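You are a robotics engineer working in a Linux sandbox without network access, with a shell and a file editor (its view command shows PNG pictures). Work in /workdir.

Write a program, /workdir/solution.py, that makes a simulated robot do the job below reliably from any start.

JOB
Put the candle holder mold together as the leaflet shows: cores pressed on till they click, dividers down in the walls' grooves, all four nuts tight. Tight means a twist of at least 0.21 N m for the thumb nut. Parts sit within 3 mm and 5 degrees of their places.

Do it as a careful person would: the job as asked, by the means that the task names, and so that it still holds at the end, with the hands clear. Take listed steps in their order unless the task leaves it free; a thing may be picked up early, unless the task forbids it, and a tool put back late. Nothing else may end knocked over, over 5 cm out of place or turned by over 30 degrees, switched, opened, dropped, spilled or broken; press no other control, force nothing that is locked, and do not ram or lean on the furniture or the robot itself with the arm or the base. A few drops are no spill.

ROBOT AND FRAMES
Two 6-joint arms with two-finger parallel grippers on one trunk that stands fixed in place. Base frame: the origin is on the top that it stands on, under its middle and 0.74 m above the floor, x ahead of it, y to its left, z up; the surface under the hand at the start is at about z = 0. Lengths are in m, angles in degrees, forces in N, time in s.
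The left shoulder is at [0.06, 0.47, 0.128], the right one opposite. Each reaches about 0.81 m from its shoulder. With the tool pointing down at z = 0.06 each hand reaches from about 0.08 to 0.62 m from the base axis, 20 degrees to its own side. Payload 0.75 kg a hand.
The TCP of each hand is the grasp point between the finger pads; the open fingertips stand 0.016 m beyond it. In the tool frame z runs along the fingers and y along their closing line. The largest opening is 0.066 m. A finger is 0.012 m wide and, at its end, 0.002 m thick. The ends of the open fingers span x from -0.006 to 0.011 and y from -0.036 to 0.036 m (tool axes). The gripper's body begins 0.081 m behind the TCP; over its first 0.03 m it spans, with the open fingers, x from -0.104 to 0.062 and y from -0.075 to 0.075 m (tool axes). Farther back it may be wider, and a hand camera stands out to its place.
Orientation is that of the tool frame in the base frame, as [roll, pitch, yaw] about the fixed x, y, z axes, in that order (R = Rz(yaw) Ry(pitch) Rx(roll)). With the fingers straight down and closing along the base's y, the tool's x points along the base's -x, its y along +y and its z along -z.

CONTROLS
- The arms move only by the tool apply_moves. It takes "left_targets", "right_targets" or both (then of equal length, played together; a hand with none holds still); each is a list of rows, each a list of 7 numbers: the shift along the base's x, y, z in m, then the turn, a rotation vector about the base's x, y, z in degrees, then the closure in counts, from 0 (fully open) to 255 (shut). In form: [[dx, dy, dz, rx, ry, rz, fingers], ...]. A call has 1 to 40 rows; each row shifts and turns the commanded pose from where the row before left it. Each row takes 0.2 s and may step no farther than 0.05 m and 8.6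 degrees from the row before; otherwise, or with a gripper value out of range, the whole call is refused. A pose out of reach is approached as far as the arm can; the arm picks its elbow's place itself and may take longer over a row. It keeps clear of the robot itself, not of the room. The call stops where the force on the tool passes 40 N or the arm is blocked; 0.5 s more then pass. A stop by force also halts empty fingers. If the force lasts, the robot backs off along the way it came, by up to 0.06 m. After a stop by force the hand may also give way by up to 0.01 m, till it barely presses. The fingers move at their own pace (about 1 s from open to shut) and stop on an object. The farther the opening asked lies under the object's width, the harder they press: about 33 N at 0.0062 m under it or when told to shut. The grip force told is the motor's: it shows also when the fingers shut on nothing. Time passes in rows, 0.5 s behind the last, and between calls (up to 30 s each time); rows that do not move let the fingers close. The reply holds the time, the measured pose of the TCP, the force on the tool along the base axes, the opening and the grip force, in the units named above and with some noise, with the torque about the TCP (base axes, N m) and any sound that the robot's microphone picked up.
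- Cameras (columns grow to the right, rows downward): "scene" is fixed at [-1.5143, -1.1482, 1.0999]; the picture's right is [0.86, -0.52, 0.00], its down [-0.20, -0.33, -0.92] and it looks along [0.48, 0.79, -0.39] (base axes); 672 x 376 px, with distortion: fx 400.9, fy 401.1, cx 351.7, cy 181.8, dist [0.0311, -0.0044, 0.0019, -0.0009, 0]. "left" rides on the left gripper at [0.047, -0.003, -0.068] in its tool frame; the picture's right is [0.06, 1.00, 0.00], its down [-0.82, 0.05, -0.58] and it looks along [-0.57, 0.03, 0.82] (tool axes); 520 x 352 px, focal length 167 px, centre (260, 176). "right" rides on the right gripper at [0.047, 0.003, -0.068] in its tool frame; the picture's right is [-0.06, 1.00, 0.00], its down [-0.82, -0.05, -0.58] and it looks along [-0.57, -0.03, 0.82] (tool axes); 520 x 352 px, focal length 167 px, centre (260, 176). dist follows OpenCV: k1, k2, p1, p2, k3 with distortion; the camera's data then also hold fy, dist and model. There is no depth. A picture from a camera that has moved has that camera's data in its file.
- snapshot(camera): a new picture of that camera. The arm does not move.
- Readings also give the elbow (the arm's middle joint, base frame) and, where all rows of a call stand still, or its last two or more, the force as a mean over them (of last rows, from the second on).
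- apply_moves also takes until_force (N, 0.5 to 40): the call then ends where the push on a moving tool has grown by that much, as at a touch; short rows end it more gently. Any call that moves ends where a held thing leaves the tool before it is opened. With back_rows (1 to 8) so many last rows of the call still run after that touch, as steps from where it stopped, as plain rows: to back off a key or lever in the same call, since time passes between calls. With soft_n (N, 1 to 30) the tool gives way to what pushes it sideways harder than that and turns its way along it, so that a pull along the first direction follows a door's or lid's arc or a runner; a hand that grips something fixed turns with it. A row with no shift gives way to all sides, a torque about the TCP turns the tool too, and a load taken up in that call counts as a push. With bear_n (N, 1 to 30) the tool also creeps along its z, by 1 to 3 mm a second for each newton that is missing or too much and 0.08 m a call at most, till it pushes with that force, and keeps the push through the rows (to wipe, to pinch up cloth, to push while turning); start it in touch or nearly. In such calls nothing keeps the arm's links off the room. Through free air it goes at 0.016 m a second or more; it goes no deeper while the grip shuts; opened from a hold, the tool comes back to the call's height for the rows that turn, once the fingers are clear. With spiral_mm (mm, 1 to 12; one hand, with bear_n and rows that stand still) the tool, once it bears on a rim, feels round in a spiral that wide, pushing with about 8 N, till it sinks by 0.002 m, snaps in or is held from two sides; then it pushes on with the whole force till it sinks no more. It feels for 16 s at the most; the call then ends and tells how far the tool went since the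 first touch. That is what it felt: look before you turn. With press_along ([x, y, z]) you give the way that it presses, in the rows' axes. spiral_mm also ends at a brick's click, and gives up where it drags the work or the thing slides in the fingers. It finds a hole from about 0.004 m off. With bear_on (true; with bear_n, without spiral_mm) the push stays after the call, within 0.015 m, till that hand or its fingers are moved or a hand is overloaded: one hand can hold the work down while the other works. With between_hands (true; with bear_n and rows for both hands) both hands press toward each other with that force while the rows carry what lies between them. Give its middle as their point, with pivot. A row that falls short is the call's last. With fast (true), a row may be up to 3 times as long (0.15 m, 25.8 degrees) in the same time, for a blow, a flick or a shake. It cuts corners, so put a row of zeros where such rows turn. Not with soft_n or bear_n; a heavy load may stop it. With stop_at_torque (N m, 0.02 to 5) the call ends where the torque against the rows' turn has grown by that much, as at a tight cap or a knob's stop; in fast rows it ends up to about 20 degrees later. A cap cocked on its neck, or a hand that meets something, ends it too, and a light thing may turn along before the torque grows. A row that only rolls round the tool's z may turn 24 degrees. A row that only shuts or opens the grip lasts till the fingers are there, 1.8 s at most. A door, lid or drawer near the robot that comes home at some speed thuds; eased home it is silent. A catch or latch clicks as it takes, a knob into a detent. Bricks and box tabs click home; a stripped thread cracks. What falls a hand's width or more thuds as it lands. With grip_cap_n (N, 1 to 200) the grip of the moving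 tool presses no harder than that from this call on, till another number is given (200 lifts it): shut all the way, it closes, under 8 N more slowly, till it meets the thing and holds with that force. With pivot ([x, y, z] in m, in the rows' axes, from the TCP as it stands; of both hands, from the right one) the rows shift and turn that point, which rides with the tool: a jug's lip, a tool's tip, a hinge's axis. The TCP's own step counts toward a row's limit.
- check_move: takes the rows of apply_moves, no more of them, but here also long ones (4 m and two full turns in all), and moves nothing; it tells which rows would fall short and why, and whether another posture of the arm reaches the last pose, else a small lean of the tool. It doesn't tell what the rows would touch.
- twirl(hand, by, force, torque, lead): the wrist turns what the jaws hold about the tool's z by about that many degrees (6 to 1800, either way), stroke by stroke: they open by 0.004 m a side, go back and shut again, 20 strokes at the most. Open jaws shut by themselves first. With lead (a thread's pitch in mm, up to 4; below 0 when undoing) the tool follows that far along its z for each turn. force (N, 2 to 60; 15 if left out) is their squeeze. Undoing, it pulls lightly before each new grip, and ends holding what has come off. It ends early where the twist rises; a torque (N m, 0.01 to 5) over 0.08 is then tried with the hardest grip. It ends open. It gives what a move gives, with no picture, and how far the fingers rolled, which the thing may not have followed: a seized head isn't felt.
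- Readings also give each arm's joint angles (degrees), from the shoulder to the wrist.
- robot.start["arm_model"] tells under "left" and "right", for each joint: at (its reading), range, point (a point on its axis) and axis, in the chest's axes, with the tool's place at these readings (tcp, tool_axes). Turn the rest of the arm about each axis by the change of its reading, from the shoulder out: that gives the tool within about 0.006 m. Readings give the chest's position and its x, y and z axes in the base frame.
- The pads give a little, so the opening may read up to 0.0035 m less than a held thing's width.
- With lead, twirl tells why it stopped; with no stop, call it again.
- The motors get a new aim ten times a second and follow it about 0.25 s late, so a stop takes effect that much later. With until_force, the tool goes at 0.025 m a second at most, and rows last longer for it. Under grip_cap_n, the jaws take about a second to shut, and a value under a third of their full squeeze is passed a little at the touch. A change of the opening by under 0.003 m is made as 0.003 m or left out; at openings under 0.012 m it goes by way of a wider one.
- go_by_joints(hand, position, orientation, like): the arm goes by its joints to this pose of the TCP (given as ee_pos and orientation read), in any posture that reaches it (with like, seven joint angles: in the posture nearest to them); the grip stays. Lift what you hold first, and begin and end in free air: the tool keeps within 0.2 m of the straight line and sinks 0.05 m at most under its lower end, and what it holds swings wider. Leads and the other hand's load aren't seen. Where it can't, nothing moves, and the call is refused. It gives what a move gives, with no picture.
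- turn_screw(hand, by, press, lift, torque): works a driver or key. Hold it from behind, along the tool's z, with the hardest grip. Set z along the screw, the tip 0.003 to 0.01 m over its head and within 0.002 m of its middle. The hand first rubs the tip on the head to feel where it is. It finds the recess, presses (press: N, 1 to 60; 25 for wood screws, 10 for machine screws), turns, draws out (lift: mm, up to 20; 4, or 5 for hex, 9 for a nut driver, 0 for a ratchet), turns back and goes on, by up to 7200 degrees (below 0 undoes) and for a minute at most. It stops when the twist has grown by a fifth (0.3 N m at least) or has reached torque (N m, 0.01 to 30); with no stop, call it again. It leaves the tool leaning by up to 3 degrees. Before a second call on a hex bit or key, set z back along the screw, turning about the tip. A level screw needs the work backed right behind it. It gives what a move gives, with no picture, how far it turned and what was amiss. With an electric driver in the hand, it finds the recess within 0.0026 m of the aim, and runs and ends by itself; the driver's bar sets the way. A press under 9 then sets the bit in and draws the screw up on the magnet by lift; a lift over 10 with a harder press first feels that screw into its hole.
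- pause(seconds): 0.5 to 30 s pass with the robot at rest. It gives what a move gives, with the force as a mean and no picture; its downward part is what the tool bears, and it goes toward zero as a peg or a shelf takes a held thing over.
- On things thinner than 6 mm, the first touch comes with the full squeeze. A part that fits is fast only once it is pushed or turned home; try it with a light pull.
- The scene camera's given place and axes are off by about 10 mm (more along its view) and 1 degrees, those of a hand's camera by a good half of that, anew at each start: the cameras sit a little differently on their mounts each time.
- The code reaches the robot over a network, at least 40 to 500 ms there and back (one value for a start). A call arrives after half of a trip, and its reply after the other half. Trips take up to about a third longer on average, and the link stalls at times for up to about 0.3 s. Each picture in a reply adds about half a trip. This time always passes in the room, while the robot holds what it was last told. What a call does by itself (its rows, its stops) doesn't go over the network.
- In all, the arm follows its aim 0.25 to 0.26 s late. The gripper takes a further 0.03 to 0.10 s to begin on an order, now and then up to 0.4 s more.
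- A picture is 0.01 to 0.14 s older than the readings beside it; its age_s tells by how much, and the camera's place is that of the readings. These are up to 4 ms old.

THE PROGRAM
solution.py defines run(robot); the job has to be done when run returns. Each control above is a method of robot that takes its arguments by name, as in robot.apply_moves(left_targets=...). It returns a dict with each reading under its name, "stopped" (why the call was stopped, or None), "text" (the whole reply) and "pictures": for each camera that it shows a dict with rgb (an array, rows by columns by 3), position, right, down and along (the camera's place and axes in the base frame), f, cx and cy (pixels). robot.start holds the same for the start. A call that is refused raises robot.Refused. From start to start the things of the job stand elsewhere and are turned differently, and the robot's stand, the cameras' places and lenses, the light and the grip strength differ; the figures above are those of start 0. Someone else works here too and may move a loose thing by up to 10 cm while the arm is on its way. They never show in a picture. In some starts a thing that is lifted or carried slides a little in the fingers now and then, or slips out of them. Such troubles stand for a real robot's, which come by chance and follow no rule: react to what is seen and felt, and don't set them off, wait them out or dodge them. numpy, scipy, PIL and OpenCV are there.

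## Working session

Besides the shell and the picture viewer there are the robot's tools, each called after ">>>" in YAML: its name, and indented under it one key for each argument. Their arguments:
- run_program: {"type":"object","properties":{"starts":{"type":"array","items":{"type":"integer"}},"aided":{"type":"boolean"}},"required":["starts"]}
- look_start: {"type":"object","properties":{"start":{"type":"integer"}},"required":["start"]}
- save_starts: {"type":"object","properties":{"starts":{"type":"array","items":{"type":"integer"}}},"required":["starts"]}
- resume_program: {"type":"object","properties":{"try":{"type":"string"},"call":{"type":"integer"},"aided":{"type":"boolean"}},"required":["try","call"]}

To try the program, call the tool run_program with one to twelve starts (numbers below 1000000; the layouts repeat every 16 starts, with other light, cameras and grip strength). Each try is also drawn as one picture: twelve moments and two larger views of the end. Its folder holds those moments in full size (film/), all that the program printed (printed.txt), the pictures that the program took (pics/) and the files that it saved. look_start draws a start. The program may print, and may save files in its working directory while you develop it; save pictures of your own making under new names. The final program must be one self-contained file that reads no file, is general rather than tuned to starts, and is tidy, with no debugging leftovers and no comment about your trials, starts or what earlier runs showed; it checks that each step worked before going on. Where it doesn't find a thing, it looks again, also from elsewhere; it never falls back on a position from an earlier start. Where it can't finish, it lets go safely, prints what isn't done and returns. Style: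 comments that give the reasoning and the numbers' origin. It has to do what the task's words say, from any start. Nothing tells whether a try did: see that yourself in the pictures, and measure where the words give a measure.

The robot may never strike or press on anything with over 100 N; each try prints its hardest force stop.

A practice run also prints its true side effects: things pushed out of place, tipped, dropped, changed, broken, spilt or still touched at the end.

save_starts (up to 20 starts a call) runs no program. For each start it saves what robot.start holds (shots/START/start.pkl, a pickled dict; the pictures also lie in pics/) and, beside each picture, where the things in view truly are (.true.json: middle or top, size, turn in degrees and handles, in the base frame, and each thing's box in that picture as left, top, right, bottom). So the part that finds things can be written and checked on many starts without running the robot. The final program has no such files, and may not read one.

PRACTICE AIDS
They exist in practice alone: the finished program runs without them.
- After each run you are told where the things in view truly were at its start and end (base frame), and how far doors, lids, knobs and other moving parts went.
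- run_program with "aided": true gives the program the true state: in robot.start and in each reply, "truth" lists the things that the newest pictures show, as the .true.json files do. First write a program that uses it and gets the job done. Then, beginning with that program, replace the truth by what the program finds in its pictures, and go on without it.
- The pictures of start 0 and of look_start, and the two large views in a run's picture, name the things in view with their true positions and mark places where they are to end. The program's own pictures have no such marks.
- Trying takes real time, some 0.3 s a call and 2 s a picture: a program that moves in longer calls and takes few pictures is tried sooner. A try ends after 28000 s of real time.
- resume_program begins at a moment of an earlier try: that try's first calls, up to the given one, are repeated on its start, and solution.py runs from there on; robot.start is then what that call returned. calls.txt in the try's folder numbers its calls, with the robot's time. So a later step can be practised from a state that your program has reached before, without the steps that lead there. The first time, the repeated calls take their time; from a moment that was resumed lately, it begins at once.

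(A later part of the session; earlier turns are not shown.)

View /workdir/tmp/a.png

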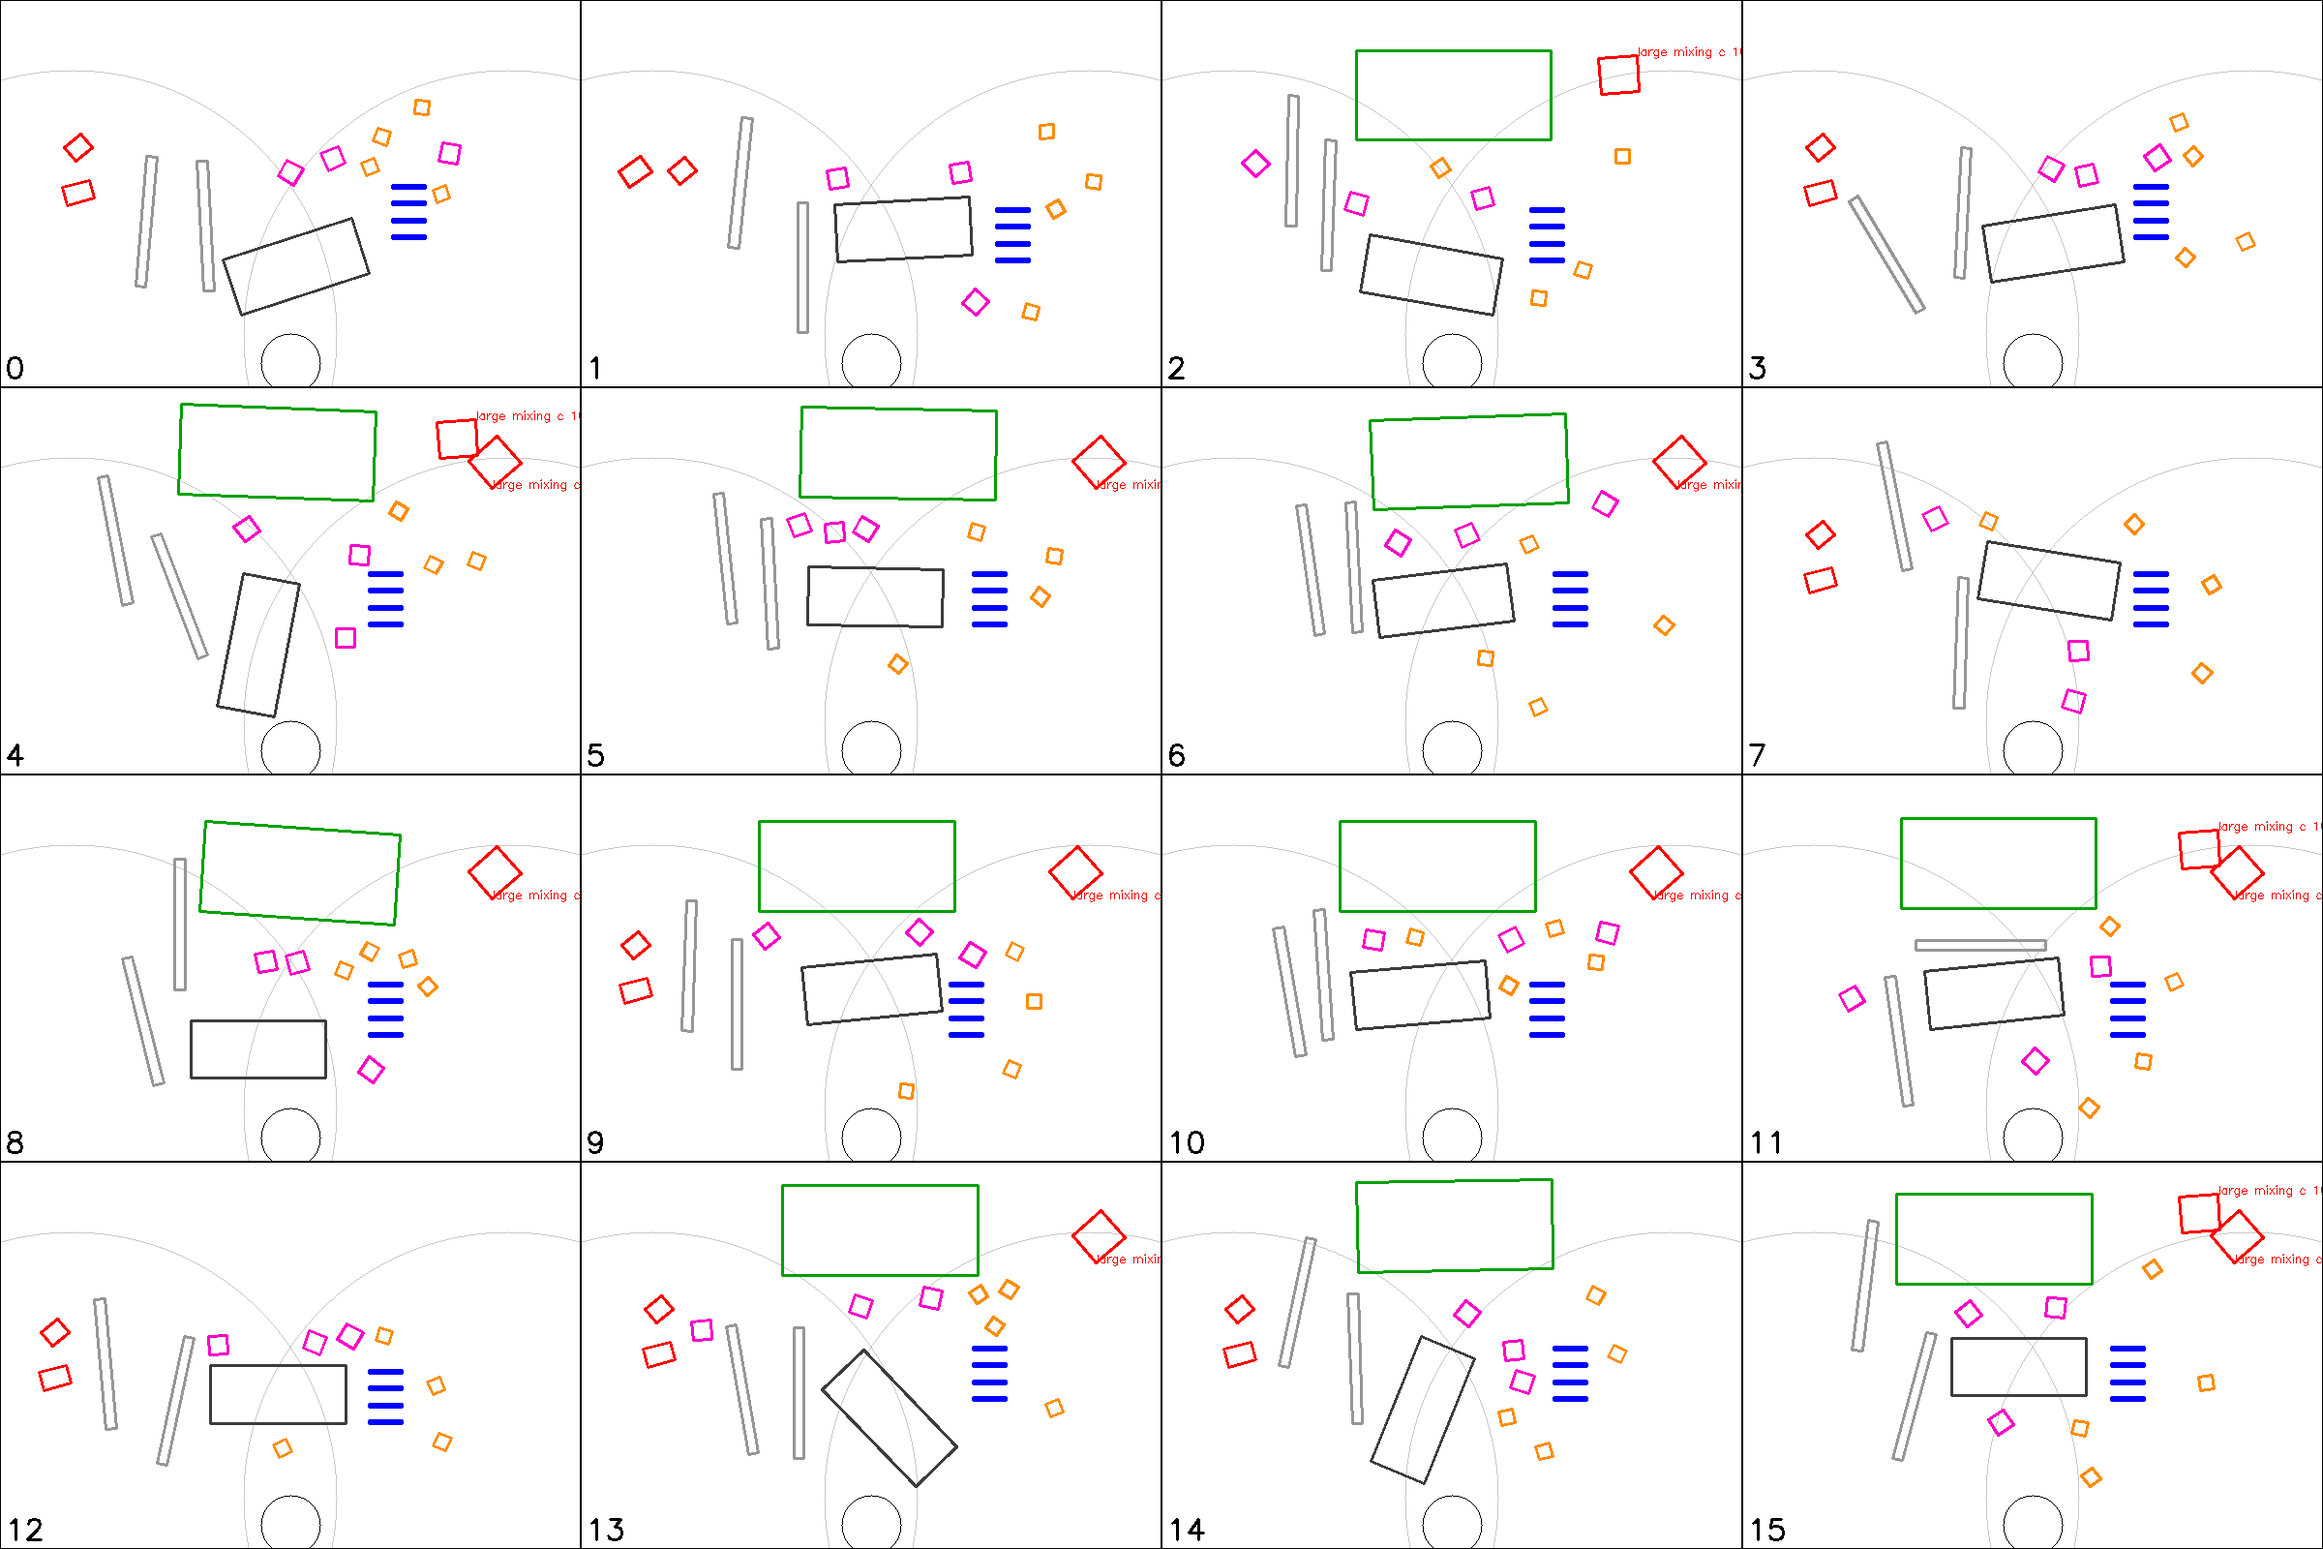

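```bash
cd /workdir; wc -l src/*.py lib/*.py tools/*; cat src/a_geometry.py src/b_parts.py
```

```text
   140 src/a_geometry.py
   167 src/b_parts.py
   313 src/c_vision.py
   169 src/d_arm.py
    81 src/e_survey.py
   143 lib/ba0.py
   870 lib/core.py
    64 lib/dev.py
    59 lib/ex.py
    49 lib/kin.py
     2 tools/build.sh
    24 tools/col.py
    12 tools/crop.py
    45 tools/dims.py
     8 tools/err.py
    28 tools/err2.py
    63 tools/finger.py
    15 tools/fric.py
    17 tools/fric2.py
    15 tools/idplot.py
    15 tools/jt.py
    22 tools/lay.py
    15 tools/mont.py
    15 tools/ortho.py
    23 tools/overview.py
    29 tools/sag.py
    22 tools/stiff.py
    33 tools/t_cal.py
    21 tools/zoom.py
  2479 total
"""Assemble the candle holder mold: three cores, two walls, four dividers, four nuts.

The arms read their own pose several degrees wrong, so the program first calibrates
joint offsets and hand cameras against the plate and the parts.  Every grasp and every
fit is then aimed by fitting the parts' edges in a fresh picture, and is checked by
sight and by feel before the next one begins.  Lengths are in m, angles in radians.
"""
import copy
import math

import cv2
import numpy as np

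DEG = math.pi / 180
UP = np.array([0.0, 0.0, 1.0])
TOOL_DOWN = np.diag([-1.0, 1.0, -1.0])


class Trouble(Exception):
    """A step went wrong; the caller looks again and tries anew."""


# --------------------------------------------------------------------------- poses

def turn(vector):
    return cv2.Rodrigues(np.asarray(vector, float))[0]


def turn_vector(rotation):
    return cv2.Rodrigues(np.ascontiguousarray(rotation))[0].ravel()


def frame(rotation=np.eye(3), position=(0, 0, 0)):
    pose = np.eye(4)
    pose[:3, :3], pose[:3, 3] = rotation, position
    return pose


def upright(x, y, z=0.0, yaw=0.0):
    return frame(turn(yaw * UP), (x, y, z))


def raised(pose, height):
    return upright(0, 0, height) @ pose


def inverse(pose):
    return frame(pose[:3, :3].T, -pose[:3, :3].T @ pose[:3, 3])


def carry(pose, points):
    return np.asarray(points) @ pose[:3, :3].T + pose[:3, 3]


def nudge(pose, step):
    """The pose shifted by step[:3] and turned by step[3:], both in its own axes."""
    return pose @ frame(turn(step[3:]), step[:3])


def step_between(start, end):
    change = inverse(start) @ end
    return np.r_[change[:3, 3], turn_vector(change[:3, :3])]


def adjoint(pose):
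    """Maps a small step in the pose's own axes to the same motion in its parent's."""
    rotation, matrix = pose[:3, :3], np.zeros((6, 6))
    matrix[:3, :3] = matrix[3:, 3:] = rotation
    matrix[:3, 3:] = np.cross(pose[:3, 3], rotation.T).T
    return matrix


def spread(shift, lift, tilt, yaw):
    """Covariance of a pose from its standard deviations."""
    return np.diag(np.square([shift, shift, lift, tilt, tilt, yaw]))


def yaw_of(pose):
    return math.atan2(pose[1, 0], pose[0, 0])


def tilt_of(pose):
    return math.acos(min(1.0, abs(pose[2, 2])))


def wrap(angle):
    return (angle + math.pi) % (2 * math.pi) - math.pi


def gap(a, b):
    """Level distance between two poses."""
    return math.hypot(*(a[:2, 3] - b[:2, 3]))


# ---------------------------------------------------------------------- kinematics

# Link lengths and joint ranges as robot.start["arm_model"] gives them.
UPPER_ARM = np.array([0.0596, 0.0, 0.3])
FOREARM, HAND = 0.3, 0.1997
JOINT_LOW = np.array([-175, -104, 2, -175, -105, -175]) * DEG
JOINT_HIGH = np.array([175, 70, 178, 175, 126, 175]) * DEG


class Chain:
    """Kinematics of one arm; the two differ only in the sense of their z joints."""

    def __init__(self, side):
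        self.sense = 1 if side == "right" else -1
        self.shoulder = np.array([0.06, -0.47 * self.sense, 0.128])

    def forward(self, joints):
        """The tool's pose, and each joint's motion as a small step about the base."""
        roll, pitch = self.sense * UP, np.array([0.0, 1.0, 0.0])
        links = ((roll, 0 * UP), (pitch, UPPER_ARM), (pitch, FOREARM * UP),
                 (roll, 0 * UP), (pitch, 0 * UP), (roll, HAND * UP))
        point, rotation, points, axes = self.shoulder, np.eye(3), [], []
        for (axis, link), angle in zip(links, joints):
            points.append(point)
            axes.append(rotation @ axis)
            rotation = rotation @ turn(axis * angle)
            point = point + rotation @ link
        return frame(rotation, point), np.c_[np.cross(points, axes), axes].T

    def wrist(self, pose):
        return pose[:3, 3] - HAND * pose[:3, 2] - self.shoulder

    def joints_for(self, pose):
        """Elbow-up joint angles for a tool pose (the stretched arm if it is too far)."""
        wrist = self.wrist(pose)
        azimuth, out = math.atan2(wrist[1], wrist[0]), math.hypot(wrist[0], wrist[1])
        upper, crook = math.hypot(*UPPER_ARM), math.atan2(UPPER_ARM[0], UPPER_ARM[2])
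        cosine = (wrist @ wrist - upper ** 2 - FOREARM ** 2) / (2 * upper * FOREARM)
        bend = math.acos(max(-1.0, min(1.0, cosine)))
        lift = math.atan2(out, wrist[2]) - math.atan2(FOREARM * math.sin(bend),
                                                      upper + FOREARM * math.cos(bend))
        rest = (turn(azimuth * UP) @ turn([0, lift + bend, 0])).T @ pose[:3, :3]
        return np.array([self.sense * azimuth, lift - crook, bend + crook,
                         self.sense * math.atan2(rest[1, 2], rest[0, 2]),
                         math.acos(max(-1.0, min(1.0, rest[2, 2]))),
                         self.sense * math.atan2(rest[2, 1], -rest[2, 0])])


# --------------------------------------------------------------------------- parts

# Sizes measured from hand camera pictures.  A part's frame lies in the middle of its
# underside with x along its length; a wall's grooves face its +y.
SIZE = {"plate": (0.290, 0.124, 0.0155), "core": (0.040, 0.040, 0.018),
        "wall": (0.280, 0.022, 0.040), "divider": (0.071, 0.006, 0.040),
        "nut": (0.028, 0.028, 0.014)}
COUNT = {"plate": 1, "core": 3, "wall": 2, "divider": 4, "nut": 4}
ROUND = ("core", "nut")
PLATE_TOP = 0.0165   # its rim, which SIZE gives, is chamfered
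PIN_X, PIN_RADIUS, PIN_TOP = (-0.069, 0.0, 0.069), 0.0028, 0.0248
STUD_X, STUD_Y, STUD_RADIUS, STUD_TOP = 0.124, 0.0425, 0.004, 0.075
THREAD_TOP, THREAD_PITCH = 0.070, 0.00125
GROOVE_X, GROOVE_WIDTH, GROOVE_DEPTH = (-0.1035, -0.0345, 0.0345, 0.1035), 0.0075, 0.005
WALL_HOLE, NUT_HOLE = 0.0044, 0.004   # radii
CORE_CHAMFER = 0.002
RACK_FLOOR = 0.006

# Colour weights whose sum falls from a part to whatever lies around it, scaled so that
# a fall of 1 per pixel is the faintest that still counts as an edge.
BRIGHT = np.array([1, 1, 1]) / 3
CONTRAST = {"plate": -BRIGHT / 10, "pin": BRIGHT / 8, "finger": -BRIGHT / 6,
            "core": np.array([1, -2, 1]) / 16, "nut": np.array([1, 0, -1]) / 10,
            "wall": np.array([0, 0.3, 0.7]) / 8, "divider": np.array([-1, 0, 1]) / 12,
            "nut foot": np.array([0.3, 0, -1]) / 8, "lit orange": np.array([1, 0.5, -1]) / 12,
            "lit pink": BRIGHT / 6, "top": BRIGHT / 7}


def line(start, end, outward, count, contrast):
    """Samples of a straight edge: rows of point, tangent, outward way, colour weights."""
    start, along = np.array(start, float), np.subtract(end, start)
    points = start + (np.arange(count)[:, None] + 0.5) / count * along
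    rest = np.r_[along / np.linalg.norm(along), outward, CONTRAST[contrast]]
    return np.c_[points, np.tile(rest, (count, 1))]


def ring(centre, radius, count, contrast, hole=False):
    angles = np.arange(count) * 2 * math.pi / count
    radial = np.c_[np.cos(angles), np.sin(angles), np.zeros(count)]
    return np.c_[centre + radius * radial, np.cross(UP, radial), -radial if hole else radial,
                 np.tile(CONTRAST[contrast], (count, 1))]


def facing(edges, eye):
    """Which edges border a side face that is turned toward the eye."""
    return np.sum((eye - edges[:, :3]) * edges[:, 6:9], axis=1) > 0


def box_rim(kind, z, counts, contrast):
    x, y = SIZE[kind][0] / 2, SIZE[kind][1] / 2
    return np.concatenate(
        [line((-x, s * y, z), (x, s * y, z), (0, s, 0), counts[0], contrast) for s in (-1, 1)]
        + [line((s * x, -y, z), (s * x, y, z), (s, 0, 0), counts[1], contrast) for s in (-1, 1)])


def outline(top, foot, eye):
    """A prism's outline: the top rim on the far side, the foot rim on the near side."""
    return np.r_[top[~facing(top, eye)], foot[facing(foot, eye)]]


def plate_edges(eye):
    rims = [box_rim("plate", z, (48, 20), "plate") for z in (SIZE["plate"][2], 0)]
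    pins = [ring((x, 0, PIN_TOP), PIN_RADIUS, 8, "pin") for x in PIN_X]
    return np.concatenate([outline(*rims, eye)] + pins)


def core_edges(eye):
    radius, height = SIZE["core"][0] / 2, SIZE["core"][2]
    top = ring((0, 0, height), radius - CORE_CHAMFER, 48, "core")
    shoulder = ring((0, 0, height - CORE_CHAMFER), radius, 48, "core")
    near = facing(shoulder, eye)
    chamfer_seen = np.sum((eye - top[:, :3]) * (top[:, 6:9] + UP), axis=1) > 0
    shoulder[near, 9:] = CONTRAST["lit pink"]
    foot = ring((0, 0, 0), radius, 24, "core")
    return np.r_[top[~chamfer_seen], shoulder[chamfer_seen], foot[facing(foot, eye)]]


def nut_edges(eye):
    radius, height = SIZE["nut"][0] / 2, SIZE["nut"][2]
    top, foot = ring((0, 0, height), radius, 32, "nut"), ring((0, 0, 0), radius, 16, "nut foot")
    top[facing(top, eye), 9:] = CONTRAST["lit orange"]
    hole = ring((0, 0, height), NUT_HOLE, 16, "lit orange", hole=True)
    return np.r_[top, foot[facing(foot, eye)], hole]


def wall_edges(_eye):
    """The top face only: it is the brightest thing around, and shows holes and grooves."""
    side, height, half = SIZE["wall"][1] / 2, SIZE["wall"][2], GROOVE_WIDTH / 2
    rim = box_rim("wall", height, (56, 5), "wall")
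    cut = (rim[:, 1] > side - 1e-6) & (np.abs(rim[:, :1] - GROOVE_X).min(axis=1) < half + 0.001)
    edges = [rim[~cut]]
    edges += [ring((s * STUD_X, 0, height), WALL_HOLE, 12, "wall", hole=True) for s in (-1, 1)]
    floor = side - GROOVE_DEPTH
    for x in GROOVE_X:
        edges.append(line((x - half / 2, floor, height), (x + half / 2, floor, height),
                          (0, 1, 0), 2, "wall"))
        edges += [line((x + s * half, floor + 0.001, height), (x + s * half, side - 0.0005, height),
                       (-s, 0, 0), 3, "wall") for s in (-1, 1)]
    return np.concatenate(edges)


def divider_edges(eye, foot=False):
    """The outline, by default without the lower half, which the rack or the walls hide."""
    x, y, height = SIZE["divider"][0] / 2, SIZE["divider"][1] / 2, SIZE["divider"][2]
    rim = box_rim("divider", height, (24, 3), "divider")
    rim[facing(rim, eye), 9:] = CONTRAST["top"]
    edges = [rim]
    for sx in (-1, 1):
        for sy in (-1, 1):
            end_seen, side_seen = sx * eye[0] > x, sy * eye[1] > y
            if end_seen != side_seen:
                edges.append(line((sx * x, sy * y, height), (sx * x, sy * y, 0 if foot else height / 2),
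                                  (0, sy, 0) if end_seen else (sx, 0, 0), 6, "divider"))
    if foot:
        low = box_rim("divider", 0, (12, 3), "divider")
        edges.append(low[facing(low, eye)])
    return np.concatenate(edges)


EDGES = {"plate": plate_edges, "core": core_edges, "nut": nut_edges, "wall": wall_edges,
         "divider": divider_edges}


class Part:
    def __init__(self, kind, pose):
        self.kind, self.pose = kind, pose
        self.size = np.array(SIZE[kind])

    def edges(self, eye):
        if self.kind == "divider" and self.pose[2, 3] > 2 * PLATE_TOP:
            return divider_edges(eye, foot=True)
        return EDGES[self.kind](eye)

    def solids(self):
        """Boxes (pose of the middle, half sizes) that the part fills."""
        boxes = [(self.pose @ upright(0, 0, self.size[2] / 2), self.size / 2)]
        if self.kind == "plate":
            half = np.array([STUD_RADIUS, STUD_RADIUS, STUD_TOP / 2])
            boxes += [(self.pose @ upright(i * STUD_X, j * STUD_Y, STUD_TOP / 2), half)
                      for i in (-1, 1) for j in (-1, 1)]
        return boxes


# The fingers in the tool frame, measured from the hand cameras' own pictures.
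FULL_OPENING, TIP_Z, TIP_X = 0.066, 0.016, (-0.00114, 0.00843)


def finger_edges(opening):
    edges = []
    for s in (-1, 1):
        inner, outer = np.array([TIP_X[0], s * opening / 2, TIP_Z]), np.array(
            [TIP_X[1], s * (opening / 2 + 0.00235), TIP_Z])
        up_inner, up_outer = np.array([-0.366, s * 0.103, -1]), np.array([0.204, s * 0.429, -1])
        edges += [line(inner + 0.003 * up_inner, inner + 0.05 * up_inner, (0, -s, 0), 24, "finger"),
                  line(outer + 0.003 * up_outer, outer + 0.028 * up_outer, (0, s, 0), 14, "finger"),
                  line(inner + [0.002, 0, 0], inner + [0.007, 0, 0], (0, -s, 0), 5, "finger")]
    return np.concatenate(edges)


def finger_outline(opening, s):
    """A polygon that covers one finger as the hand's camera sees it."""
    corners = np.array([(-0.0232, 0.006, -0.044), (-0.0012, 0, 0.016), (0.0084, 0, 0.016),
                        (0.0084, 0.0024, 0.016), (0.0175, 0.0196, -0.024), (0.0175, 0.2, -0.024),
                        (-0.02, 0.2, -0.07), (-0.03, 0.008, -0.07)])
    return (corners + [0, opening / 2, 0]) * [1, s, 1]
```

```bash
cd /workdir; cat src/c_vision.py
```

```text
# -------------------------------------------------------------------------- vision

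TABLE_COLOUR = np.array([170.0, 150.0, 116.0])   # pictures are balanced to this paper colour
EDGE_NOISE = 0.4                                  # px
EDGE_BIAS = 0.18                                  # px; blur spreads light toward the dark side


class View:
    """One hand camera picture with the pose that the robot reported for it."""

    def __init__(self, arm, picture, opening):
        self.arm, self.opening, self.raw = arm, opening, picture["rgb"]
        self.focal = picture["f"]
        self.centre = np.array([picture["cx"], picture["cy"]]) - 0.5   # pixels count from their middle
        axes = np.array([picture["right"], picture["down"], picture["along"]]).T
        self.reported = frame(turn(turn_vector(axes)), picture["position"])
        self.update()

    def update(self):
        """Work out the true poses and the fingers' mask from the arm's present calibration."""
        arm = self.arm
        self.joints = arm.joints_for(arm.reading_behind(self.reported))
        self.tool, self.motions = arm.forward(self.joints + arm.offsets)
        self.camera = self.tool @ arm.mount
        mask = np.zeros(self.raw.shape[:2], np.uint8)
        for s in (-1, 1):
            corners = self.project(carry(inverse(arm.mount), finger_outline(self.opening, s)))
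            cv2.fillPoly(mask, [np.round(corners).astype(np.int32)], 1)
        self.fingers = cv2.dilate(mask, np.ones((2 * arm.mask_margin + 1,) * 2, np.uint8))

    def colours(self, pixels):
        """Balanced colours at an array of fractional pixel positions."""
        pixels = np.float32(pixels).reshape(len(pixels), -1, 2)
        values = cv2.remap(np.float32(self.raw), pixels, None, cv2.INTER_LINEAR,
                           borderMode=cv2.BORDER_REPLICATE)
        return values * self.arm.balance

    def project(self, points):
        return points[:, :2] / np.maximum(points[:, 2:], 1e-3) * self.focal + self.centre

    def shows(self, pixels, behind_fingers=False):
        height, width = self.fingers.shape
        column, row = np.moveaxis(np.round(np.clip(pixels, -1, 1e4)).astype(int), -1, 0)
        inside = (column >= 1) & (column < width - 1) & (row >= 1) & (row < height - 1)
        if behind_fingers:
            return inside
        return inside & (self.fingers[row * inside, column * inside] == 0)

    def hidden(self, points, solids):
        """Which points (camera axes) lie behind one of the solids, grown by 1 mm."""
        hidden = np.zeros(len(points), bool)
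        for pose, half in solids:
            local = inverse(pose) @ self.camera
            rays = points @ local[:3, :3].T + 1e-12
            ends = (np.array([-1, 1])[:, None, None] * (half + 0.001) - local[:3, 3]) / rays
            enter, leave = ends.min(axis=0).max(axis=1), ends.max(axis=0).min(axis=1)
            hidden |= (enter < leave) & (enter < 0.985) & (leave > 0)
        return hidden


class Sighting:
    """Where a model's edges truly run in a view, sought across each edge within `reach` px."""

    def __init__(self, view, edges, local, reach, solids=(), on_fingers=False):
        self.view = view
        points = carry(local, edges[:, :3])
        pixels = view.project(points)
        tangent, outward = (view.project(points + 1e-4 * edges[:, i:i + 3] @ local[:3, :3].T) - pixels
                            for i in (3, 6))
        normals = tangent[:, ::-1] * [1, -1] / (np.linalg.norm(tangent, axis=1)[:, None] + 1e-12)
        normals *= np.sign(np.sum(normals * outward, axis=1))[:, None]
        seen = (points[:, 2] > 0.02) & view.shows(pixels, on_fingers) & ~view.hidden(points, solids)
        self.expected = int(seen.sum())
        edges, pixels, normals = edges[seen], pixels[seen], normals[seen]
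        found, offsets = self.search(edges[:, 9:], pixels, normals, reach, on_fingers)
        self.points, self.normals = edges[found, :3], normals[found]
        self.pixels = (pixels + offsets[:, None] * normals)[found]

    def search(self, weights, pixels, normals, reach, on_fingers):
        if not len(pixels):
            return np.zeros(0, bool), np.zeros(0)
        steps = np.arange(-reach - 1.5, reach + 1.6, 0.5)
        path = pixels[:, None] + steps[:, None] * normals[:, None]
        colours = self.view.colours(path)
        profile = np.sum(colours * weights[:, None], axis=2)
        clear = self.view.shows(path, on_fingers)
        fall = (profile[:, :-4] - profile[:, 4:]) / 2 * (clear[:, :-4] & clear[:, 4:])
        steps, rows = steps[2:-2], np.arange(len(pixels))
        # The strongest peak wins, with a mild preference for one near the expected place.
        peaks = (fall[:, 1:-1] >= fall[:, :-2]) & (fall[:, 1:-1] > fall[:, 2:])
        best = 1 + np.argmax(peaks * fall[:, 1:-1] / (1 + (steps[1:-1] / reach) ** 2), axis=1)
        before, top, after = (fall[rows, best + i] for i in (-1, 0, 1))
        found = peaks[rows, best - 1] & (top > 1) & (before > 0) & (after > 0)
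        offsets = steps[best] + 0.25 * (before - after) / np.minimum(before - 2 * top + after, -1e-6)
        inner, outer = (colours[rows, best + i].mean(axis=1) + 1 for i in (0, 4))
        return found, offsets - EDGE_BIAS * np.tanh(2 * np.log(inner / outer))

    def misses(self, local):
        """Distances (px) from the model's edges to those found, and their slopes for a step of it."""
        points, normals = carry(local, self.points), self.normals
        depth = np.maximum(points[:, 2:], 1e-3)
        misses = np.sum((self.view.project(points) - self.pixels) * normals, axis=1)
        slope = np.c_[normals, -np.sum(normals * points[:, :2], axis=1)[:, None] / depth]
        slope = slope * self.view.focal / depth @ local[:3, :3]
        return misses, np.c_[slope, np.cross(self.points, slope)]


def edge_weights(misses, scale):
    return 1 / (scale * (1 + (misses / (2 * scale)) ** 2)) ** 2


class Fit:
    """The pose of a part that best explains its edges in some views, given a first guess."""

    def __init__(self, part, views, guess, covariance, reaches, solids=()):
        prior, pose = np.linalg.inv(covariance), guess
        for reach in reaches:
            sightings = []
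            for view in views:
                local = inverse(view.camera) @ pose
                sightings.append(Sighting(view, part.edges(inverse(local)[:3, 3]), local, reach, solids))
            for round_ in range(1, 6):
                scale = max(EDGE_NOISE, reach / round_ ** 2)
                information, pull, self.matched = prior.copy(), prior @ step_between(guess, pose), 0
                for sighting in sightings:
                    misses, slopes = sighting.misses(inverse(sighting.view.camera) @ pose)
                    weighted = slopes.T * edge_weights(misses, scale)
                    information += weighted @ slopes
                    pull += weighted @ misses
                    self.matched += int(np.sum(np.abs(misses) < 0.9))
                pose = nudge(pose, -np.linalg.solve(information, pull))
        self.pose, self.covariance = pose, np.linalg.inv(information)
        self.expected = sum(sighting.expected for sighting in sightings)
        self.share = self.matched / max(self.expected, 1)

    def good(self, least=14, share=0.6):
        return self.matched >= least and self.share >= share


def camera_doubt(view, pose, shift, angle):
    """What doubt about the camera's pose means for the pose of a thing that it sees."""
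    lever = adjoint(inverse(pose) @ view.camera)
    return lever @ spread(shift, shift, angle, angle) @ lever.T


def colour_mask(view, kind):
    """Pixels with a kind's colour; the limits lie between the parts' and the paint spots'."""
    red, green, blue = np.moveaxis(cv2.blur(view.raw, (2, 2)) * view.arm.balance + 1, -1, 0)
    grey = (blue > 0.86 * red) & (blue < 1.35 * red) & (np.abs(red + blue - 2 * green) < 0.2 * green)
    if kind == "core":
        return (red > 1.55 * green) & (blue > 1.05 * green) & (red > 60)
    if kind == "nut":
        return (red > 1.3 * green) & (blue < 0.58 * green) & (red > 80)
    if kind == "divider":
        return (red < 0.8 * green) & (blue > 1.25 * green) & (blue > 60)
    if kind == "wall":
        return grey & (green > 185)
    if kind == "plate":
        return (blue > 0.86 * red) & (red < 1.3 * green) & (blue < 1.4 * green) & (green < 105)
    return grey


# The map of the table: all that either arm can reach, in 2 mm cells (rows along x).
CELL, MAP_CORNER, MAP_SHAPE = 0.002, np.array([-0.06, -0.66]), (400, 660)


def from_above(views, kind, height, doubt=1.0):
    """Evidence (-1..1, 0 where unseen) that a kind's colour lies in each cell at this height.

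    Only what truly lies at that height falls on the same cell in every view, so a view
    that speaks against a cell counts `doubt` times as much as one that speaks for it."""
    cells = np.moveaxis(np.indices(MAP_SHAPE), 0, -1).reshape(-1, 2) * CELL + MAP_CORNER
    points = np.c_[cells, np.full(len(cells), height)]
    votes, weights = np.zeros(len(cells)), np.zeros(len(cells))
    for view in views:
        local = carry(inverse(view.camera), points)
        pixels, distance = view.project(local), np.linalg.norm(local, axis=1)
        steep = (view.camera[2, 3] - height) / distance
        seen = (local[:, 2] > 0.02) & (steep > 0.35) & view.shows(pixels)
        column, row = np.round(pixels[seen]).astype(int).T
        weight = steep[seen] / distance[seen]
        votes[seen] += weight * np.where(colour_mask(view, kind)[row, column], 1, -doubt)
        weights[seen] += weight
    return np.float32(np.clip(votes / (weights + 1e-9), -1, 1).reshape(MAP_SHAPE))


def stencil(size, yaw, round_):
    """Weights that score 1 where evidence fills a part's top and is absent just around it."""
    band = 0.008
    radius = int(math.hypot(size[0] / 2 + band, size[1] / 2 + band) / CELL) + 1
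    x, y = np.mgrid[-radius:radius + 1, -radius:radius + 1] * CELL
    along, across = x * math.cos(yaw) + y * math.sin(yaw), y * math.cos(yaw) - x * math.sin(yaw)
    outside = (np.hypot(x, y) - size[0] / 2 if round_ else
               np.maximum(np.abs(along) - size[0] / 2, np.abs(across) - size[1] / 2))
    inner, around = outside <= 0, (outside > 0.001) & (outside <= band)
    return np.float32(inner / inner.sum() - around / around.sum()) / 2


def best_matches(evidence, size, round_, count, least=0.3):
    """The places (x, y, yaw) where a top face of this size fits the evidence best."""
    yaws = [0.0] if round_ else np.arange(0, 180, 3) * DEG
    score, best_yaw = np.full(MAP_SHAPE, -1, np.float32), np.zeros(MAP_SHAPE)
    for yaw in yaws:
        layer = cv2.filter2D(evidence, -1, stencil(size, yaw, round_), borderType=cv2.BORDER_CONSTANT)
        best_yaw[layer > score] = yaw
        score = np.maximum(score, layer)
    matches = []
    while len(matches) < count and score.max() > least:
        cell = np.unravel_index(np.argmax(score), MAP_SHAPE)
        matches.append((*(np.array(cell) * CELL + MAP_CORNER), best_yaw[cell]))
        blot = (cell[::-1], (max(size[1], 0.03) * 1.6 / CELL, size[0] * 1.6 / CELL), -best_yaw[cell] / DEG)
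        cv2.ellipse(score, tuple(np.float64(item).tolist() for item in blot), -1, -1)
    return matches


def face_grooves(wall, views):
    """Turn the wall's frame so that +y is the side whose top edge has the dark notches."""
    inset = SIZE["wall"][1] / 2 - GROOVE_DEPTH / 2
    darker = []
    for view in views:
        for x in GROOVE_X:
            spots = [(x + dx, s * inset, SIZE["wall"][2]) for s in (1, -1) for dx in (0, -0.01, 0.01)]
            local = carry(inverse(view.camera) @ wall.pose, spots)
            pixels = view.project(local)
            if view.shows(pixels).all() and local[0, 2] > 0.02:
                light = view.colours(pixels).mean(axis=(1, 2)).reshape(2, 3)
                notch = light[:, 1:].mean(axis=1) - light[:, 0]
                darker.append((notch[0] - notch[1]) / local[0, 2])
    if sum(darker) < 0:
        wall.pose = wall.pose @ upright(0, 0, 0, math.pi)


def detect(kind, views, solids=(), floor=0.0):
    """All parts of a kind that stand upright on `floor` in these views, the surest first."""
    evidence = from_above(views, kind, floor + SIZE[kind][2], 1 if kind == "plate" else 3)
    found = []
    for x, y, yaw in best_matches(evidence, SIZE[kind], kind in ROUND, COUNT[kind] + 3):
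        part = Part(kind, upright(x, y, floor, yaw))
        covariance = spread(0.01, 0.002, 0.2 * DEG, 3 * DEG)
        fit = Fit(part, views, part.pose, covariance, (5, 3, 2), solids)
        if fit.good(share=0.55) and all(gap(fit.pose, other.pose) > 0.015 for _, other in found):
            part.pose = fit.pose
            if kind == "wall":
                face_grooves(part, views)
            found.append((fit.share, part))
    return [part for _, part in sorted(found, key=lambda item: -item[0])]


# --------------------------------------------------------------------- calibration

# Expected sizes of the joints' offsets, and of a camera's shift and turn on its mount.
OFFSET_SPREAD = np.array([1.0, 0.4, 0.4, 2.5, 2.5, 2.5]) * DEG
MOUNT_SPREAD = np.r_[[0.006] * 3, [0.7 * DEG] * 3]


def adjust(arms, sightings, parts, reach):
    """Least squares over both arms' joint offsets and camera mounts and the parts' places.

    `sightings` pairs each Sighting with its part, or with None for the hand's own fingers."""
    level = [0, 1, 5]   # a standing part can only shift in x and y and turn about z
    first = {thing: 12 * i for i, thing in enumerate(arms)}
    first.update({part: 12 * len(arms) + 3 * i for i, part in enumerate(parts)})
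    spreads = np.r_[np.tile(np.r_[OFFSET_SPREAD, MOUNT_SPREAD], len(arms)),
                    np.tile([0.02, 0.02, 0.2], len(parts))]
    for round_ in range(1, 6):
        state = np.concatenate([np.r_[arm.offsets, step_between(arm.nominal_mount, arm.mount)]
                                for arm in arms] + [np.zeros(3 * len(parts))])
        information, pull = np.diag(spreads ** -2.0), state / spreads ** 2
        for sighting, part in sightings:
            view, arm = sighting.view, sighting.view.arm
            tool, motions = arm.forward(view.joints + arm.offsets)
            local = inverse(tool @ arm.mount) @ part.pose if part else inverse(arm.mount)
            misses, slopes = sighting.misses(local)
            columns = np.zeros((len(misses), len(spreads)))
            columns[:, first[arm] + 6:first[arm] + 12] = -slopes @ adjoint(inverse(local))
            if part:
                columns[:, first[arm]:first[arm] + 6] = -slopes @ adjoint(inverse(part.pose)) @ motions
                columns[:, first[part]:first[part] + 3] = slopes[:, level]
            weighted = columns.T * edge_weights(misses, max(EDGE_NOISE, reach / round_ ** 2))
            information += weighted @ columns
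            pull += weighted @ misses
        change = -np.linalg.solve(information, pull)
        for arm in arms:
            arm.offsets = arm.offsets + change[first[arm]:first[arm] + 6]
            arm.mount = nudge(arm.mount, change[first[arm] + 6:first[arm] + 12])
        for part in parts:
            part.pose = part.pose @ upright(*np.insert(change[first[part]:first[part] + 3], 2, 0))


def finger_sightings(views, reach):
    return [(Sighting(view, finger_edges(view.opening), inverse(view.arm.mount), reach, on_fingers=True),
             None) for view in views]


def part_sighting(view, part, pose, reach, solids=()):
    local = inverse(view.camera) @ pose
    return Sighting(view, part.edges(inverse(local)[:3, 3]), local, reach, solids), part


def solids_of(parts, but=None):
    return [solid for part in parts if part is not but for solid in part.solids()]


def refine_calibration(arms, views, parts, reaches):
    for reach in reaches:
        sightings = finger_sightings(views, reach) + [
            part_sighting(view, part, part.pose, reach, solids_of(parts, but=part))
            for view in views for part in parts]
        adjust(arms, sightings, parts, reach)
        for view in views:
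            view.update()
```

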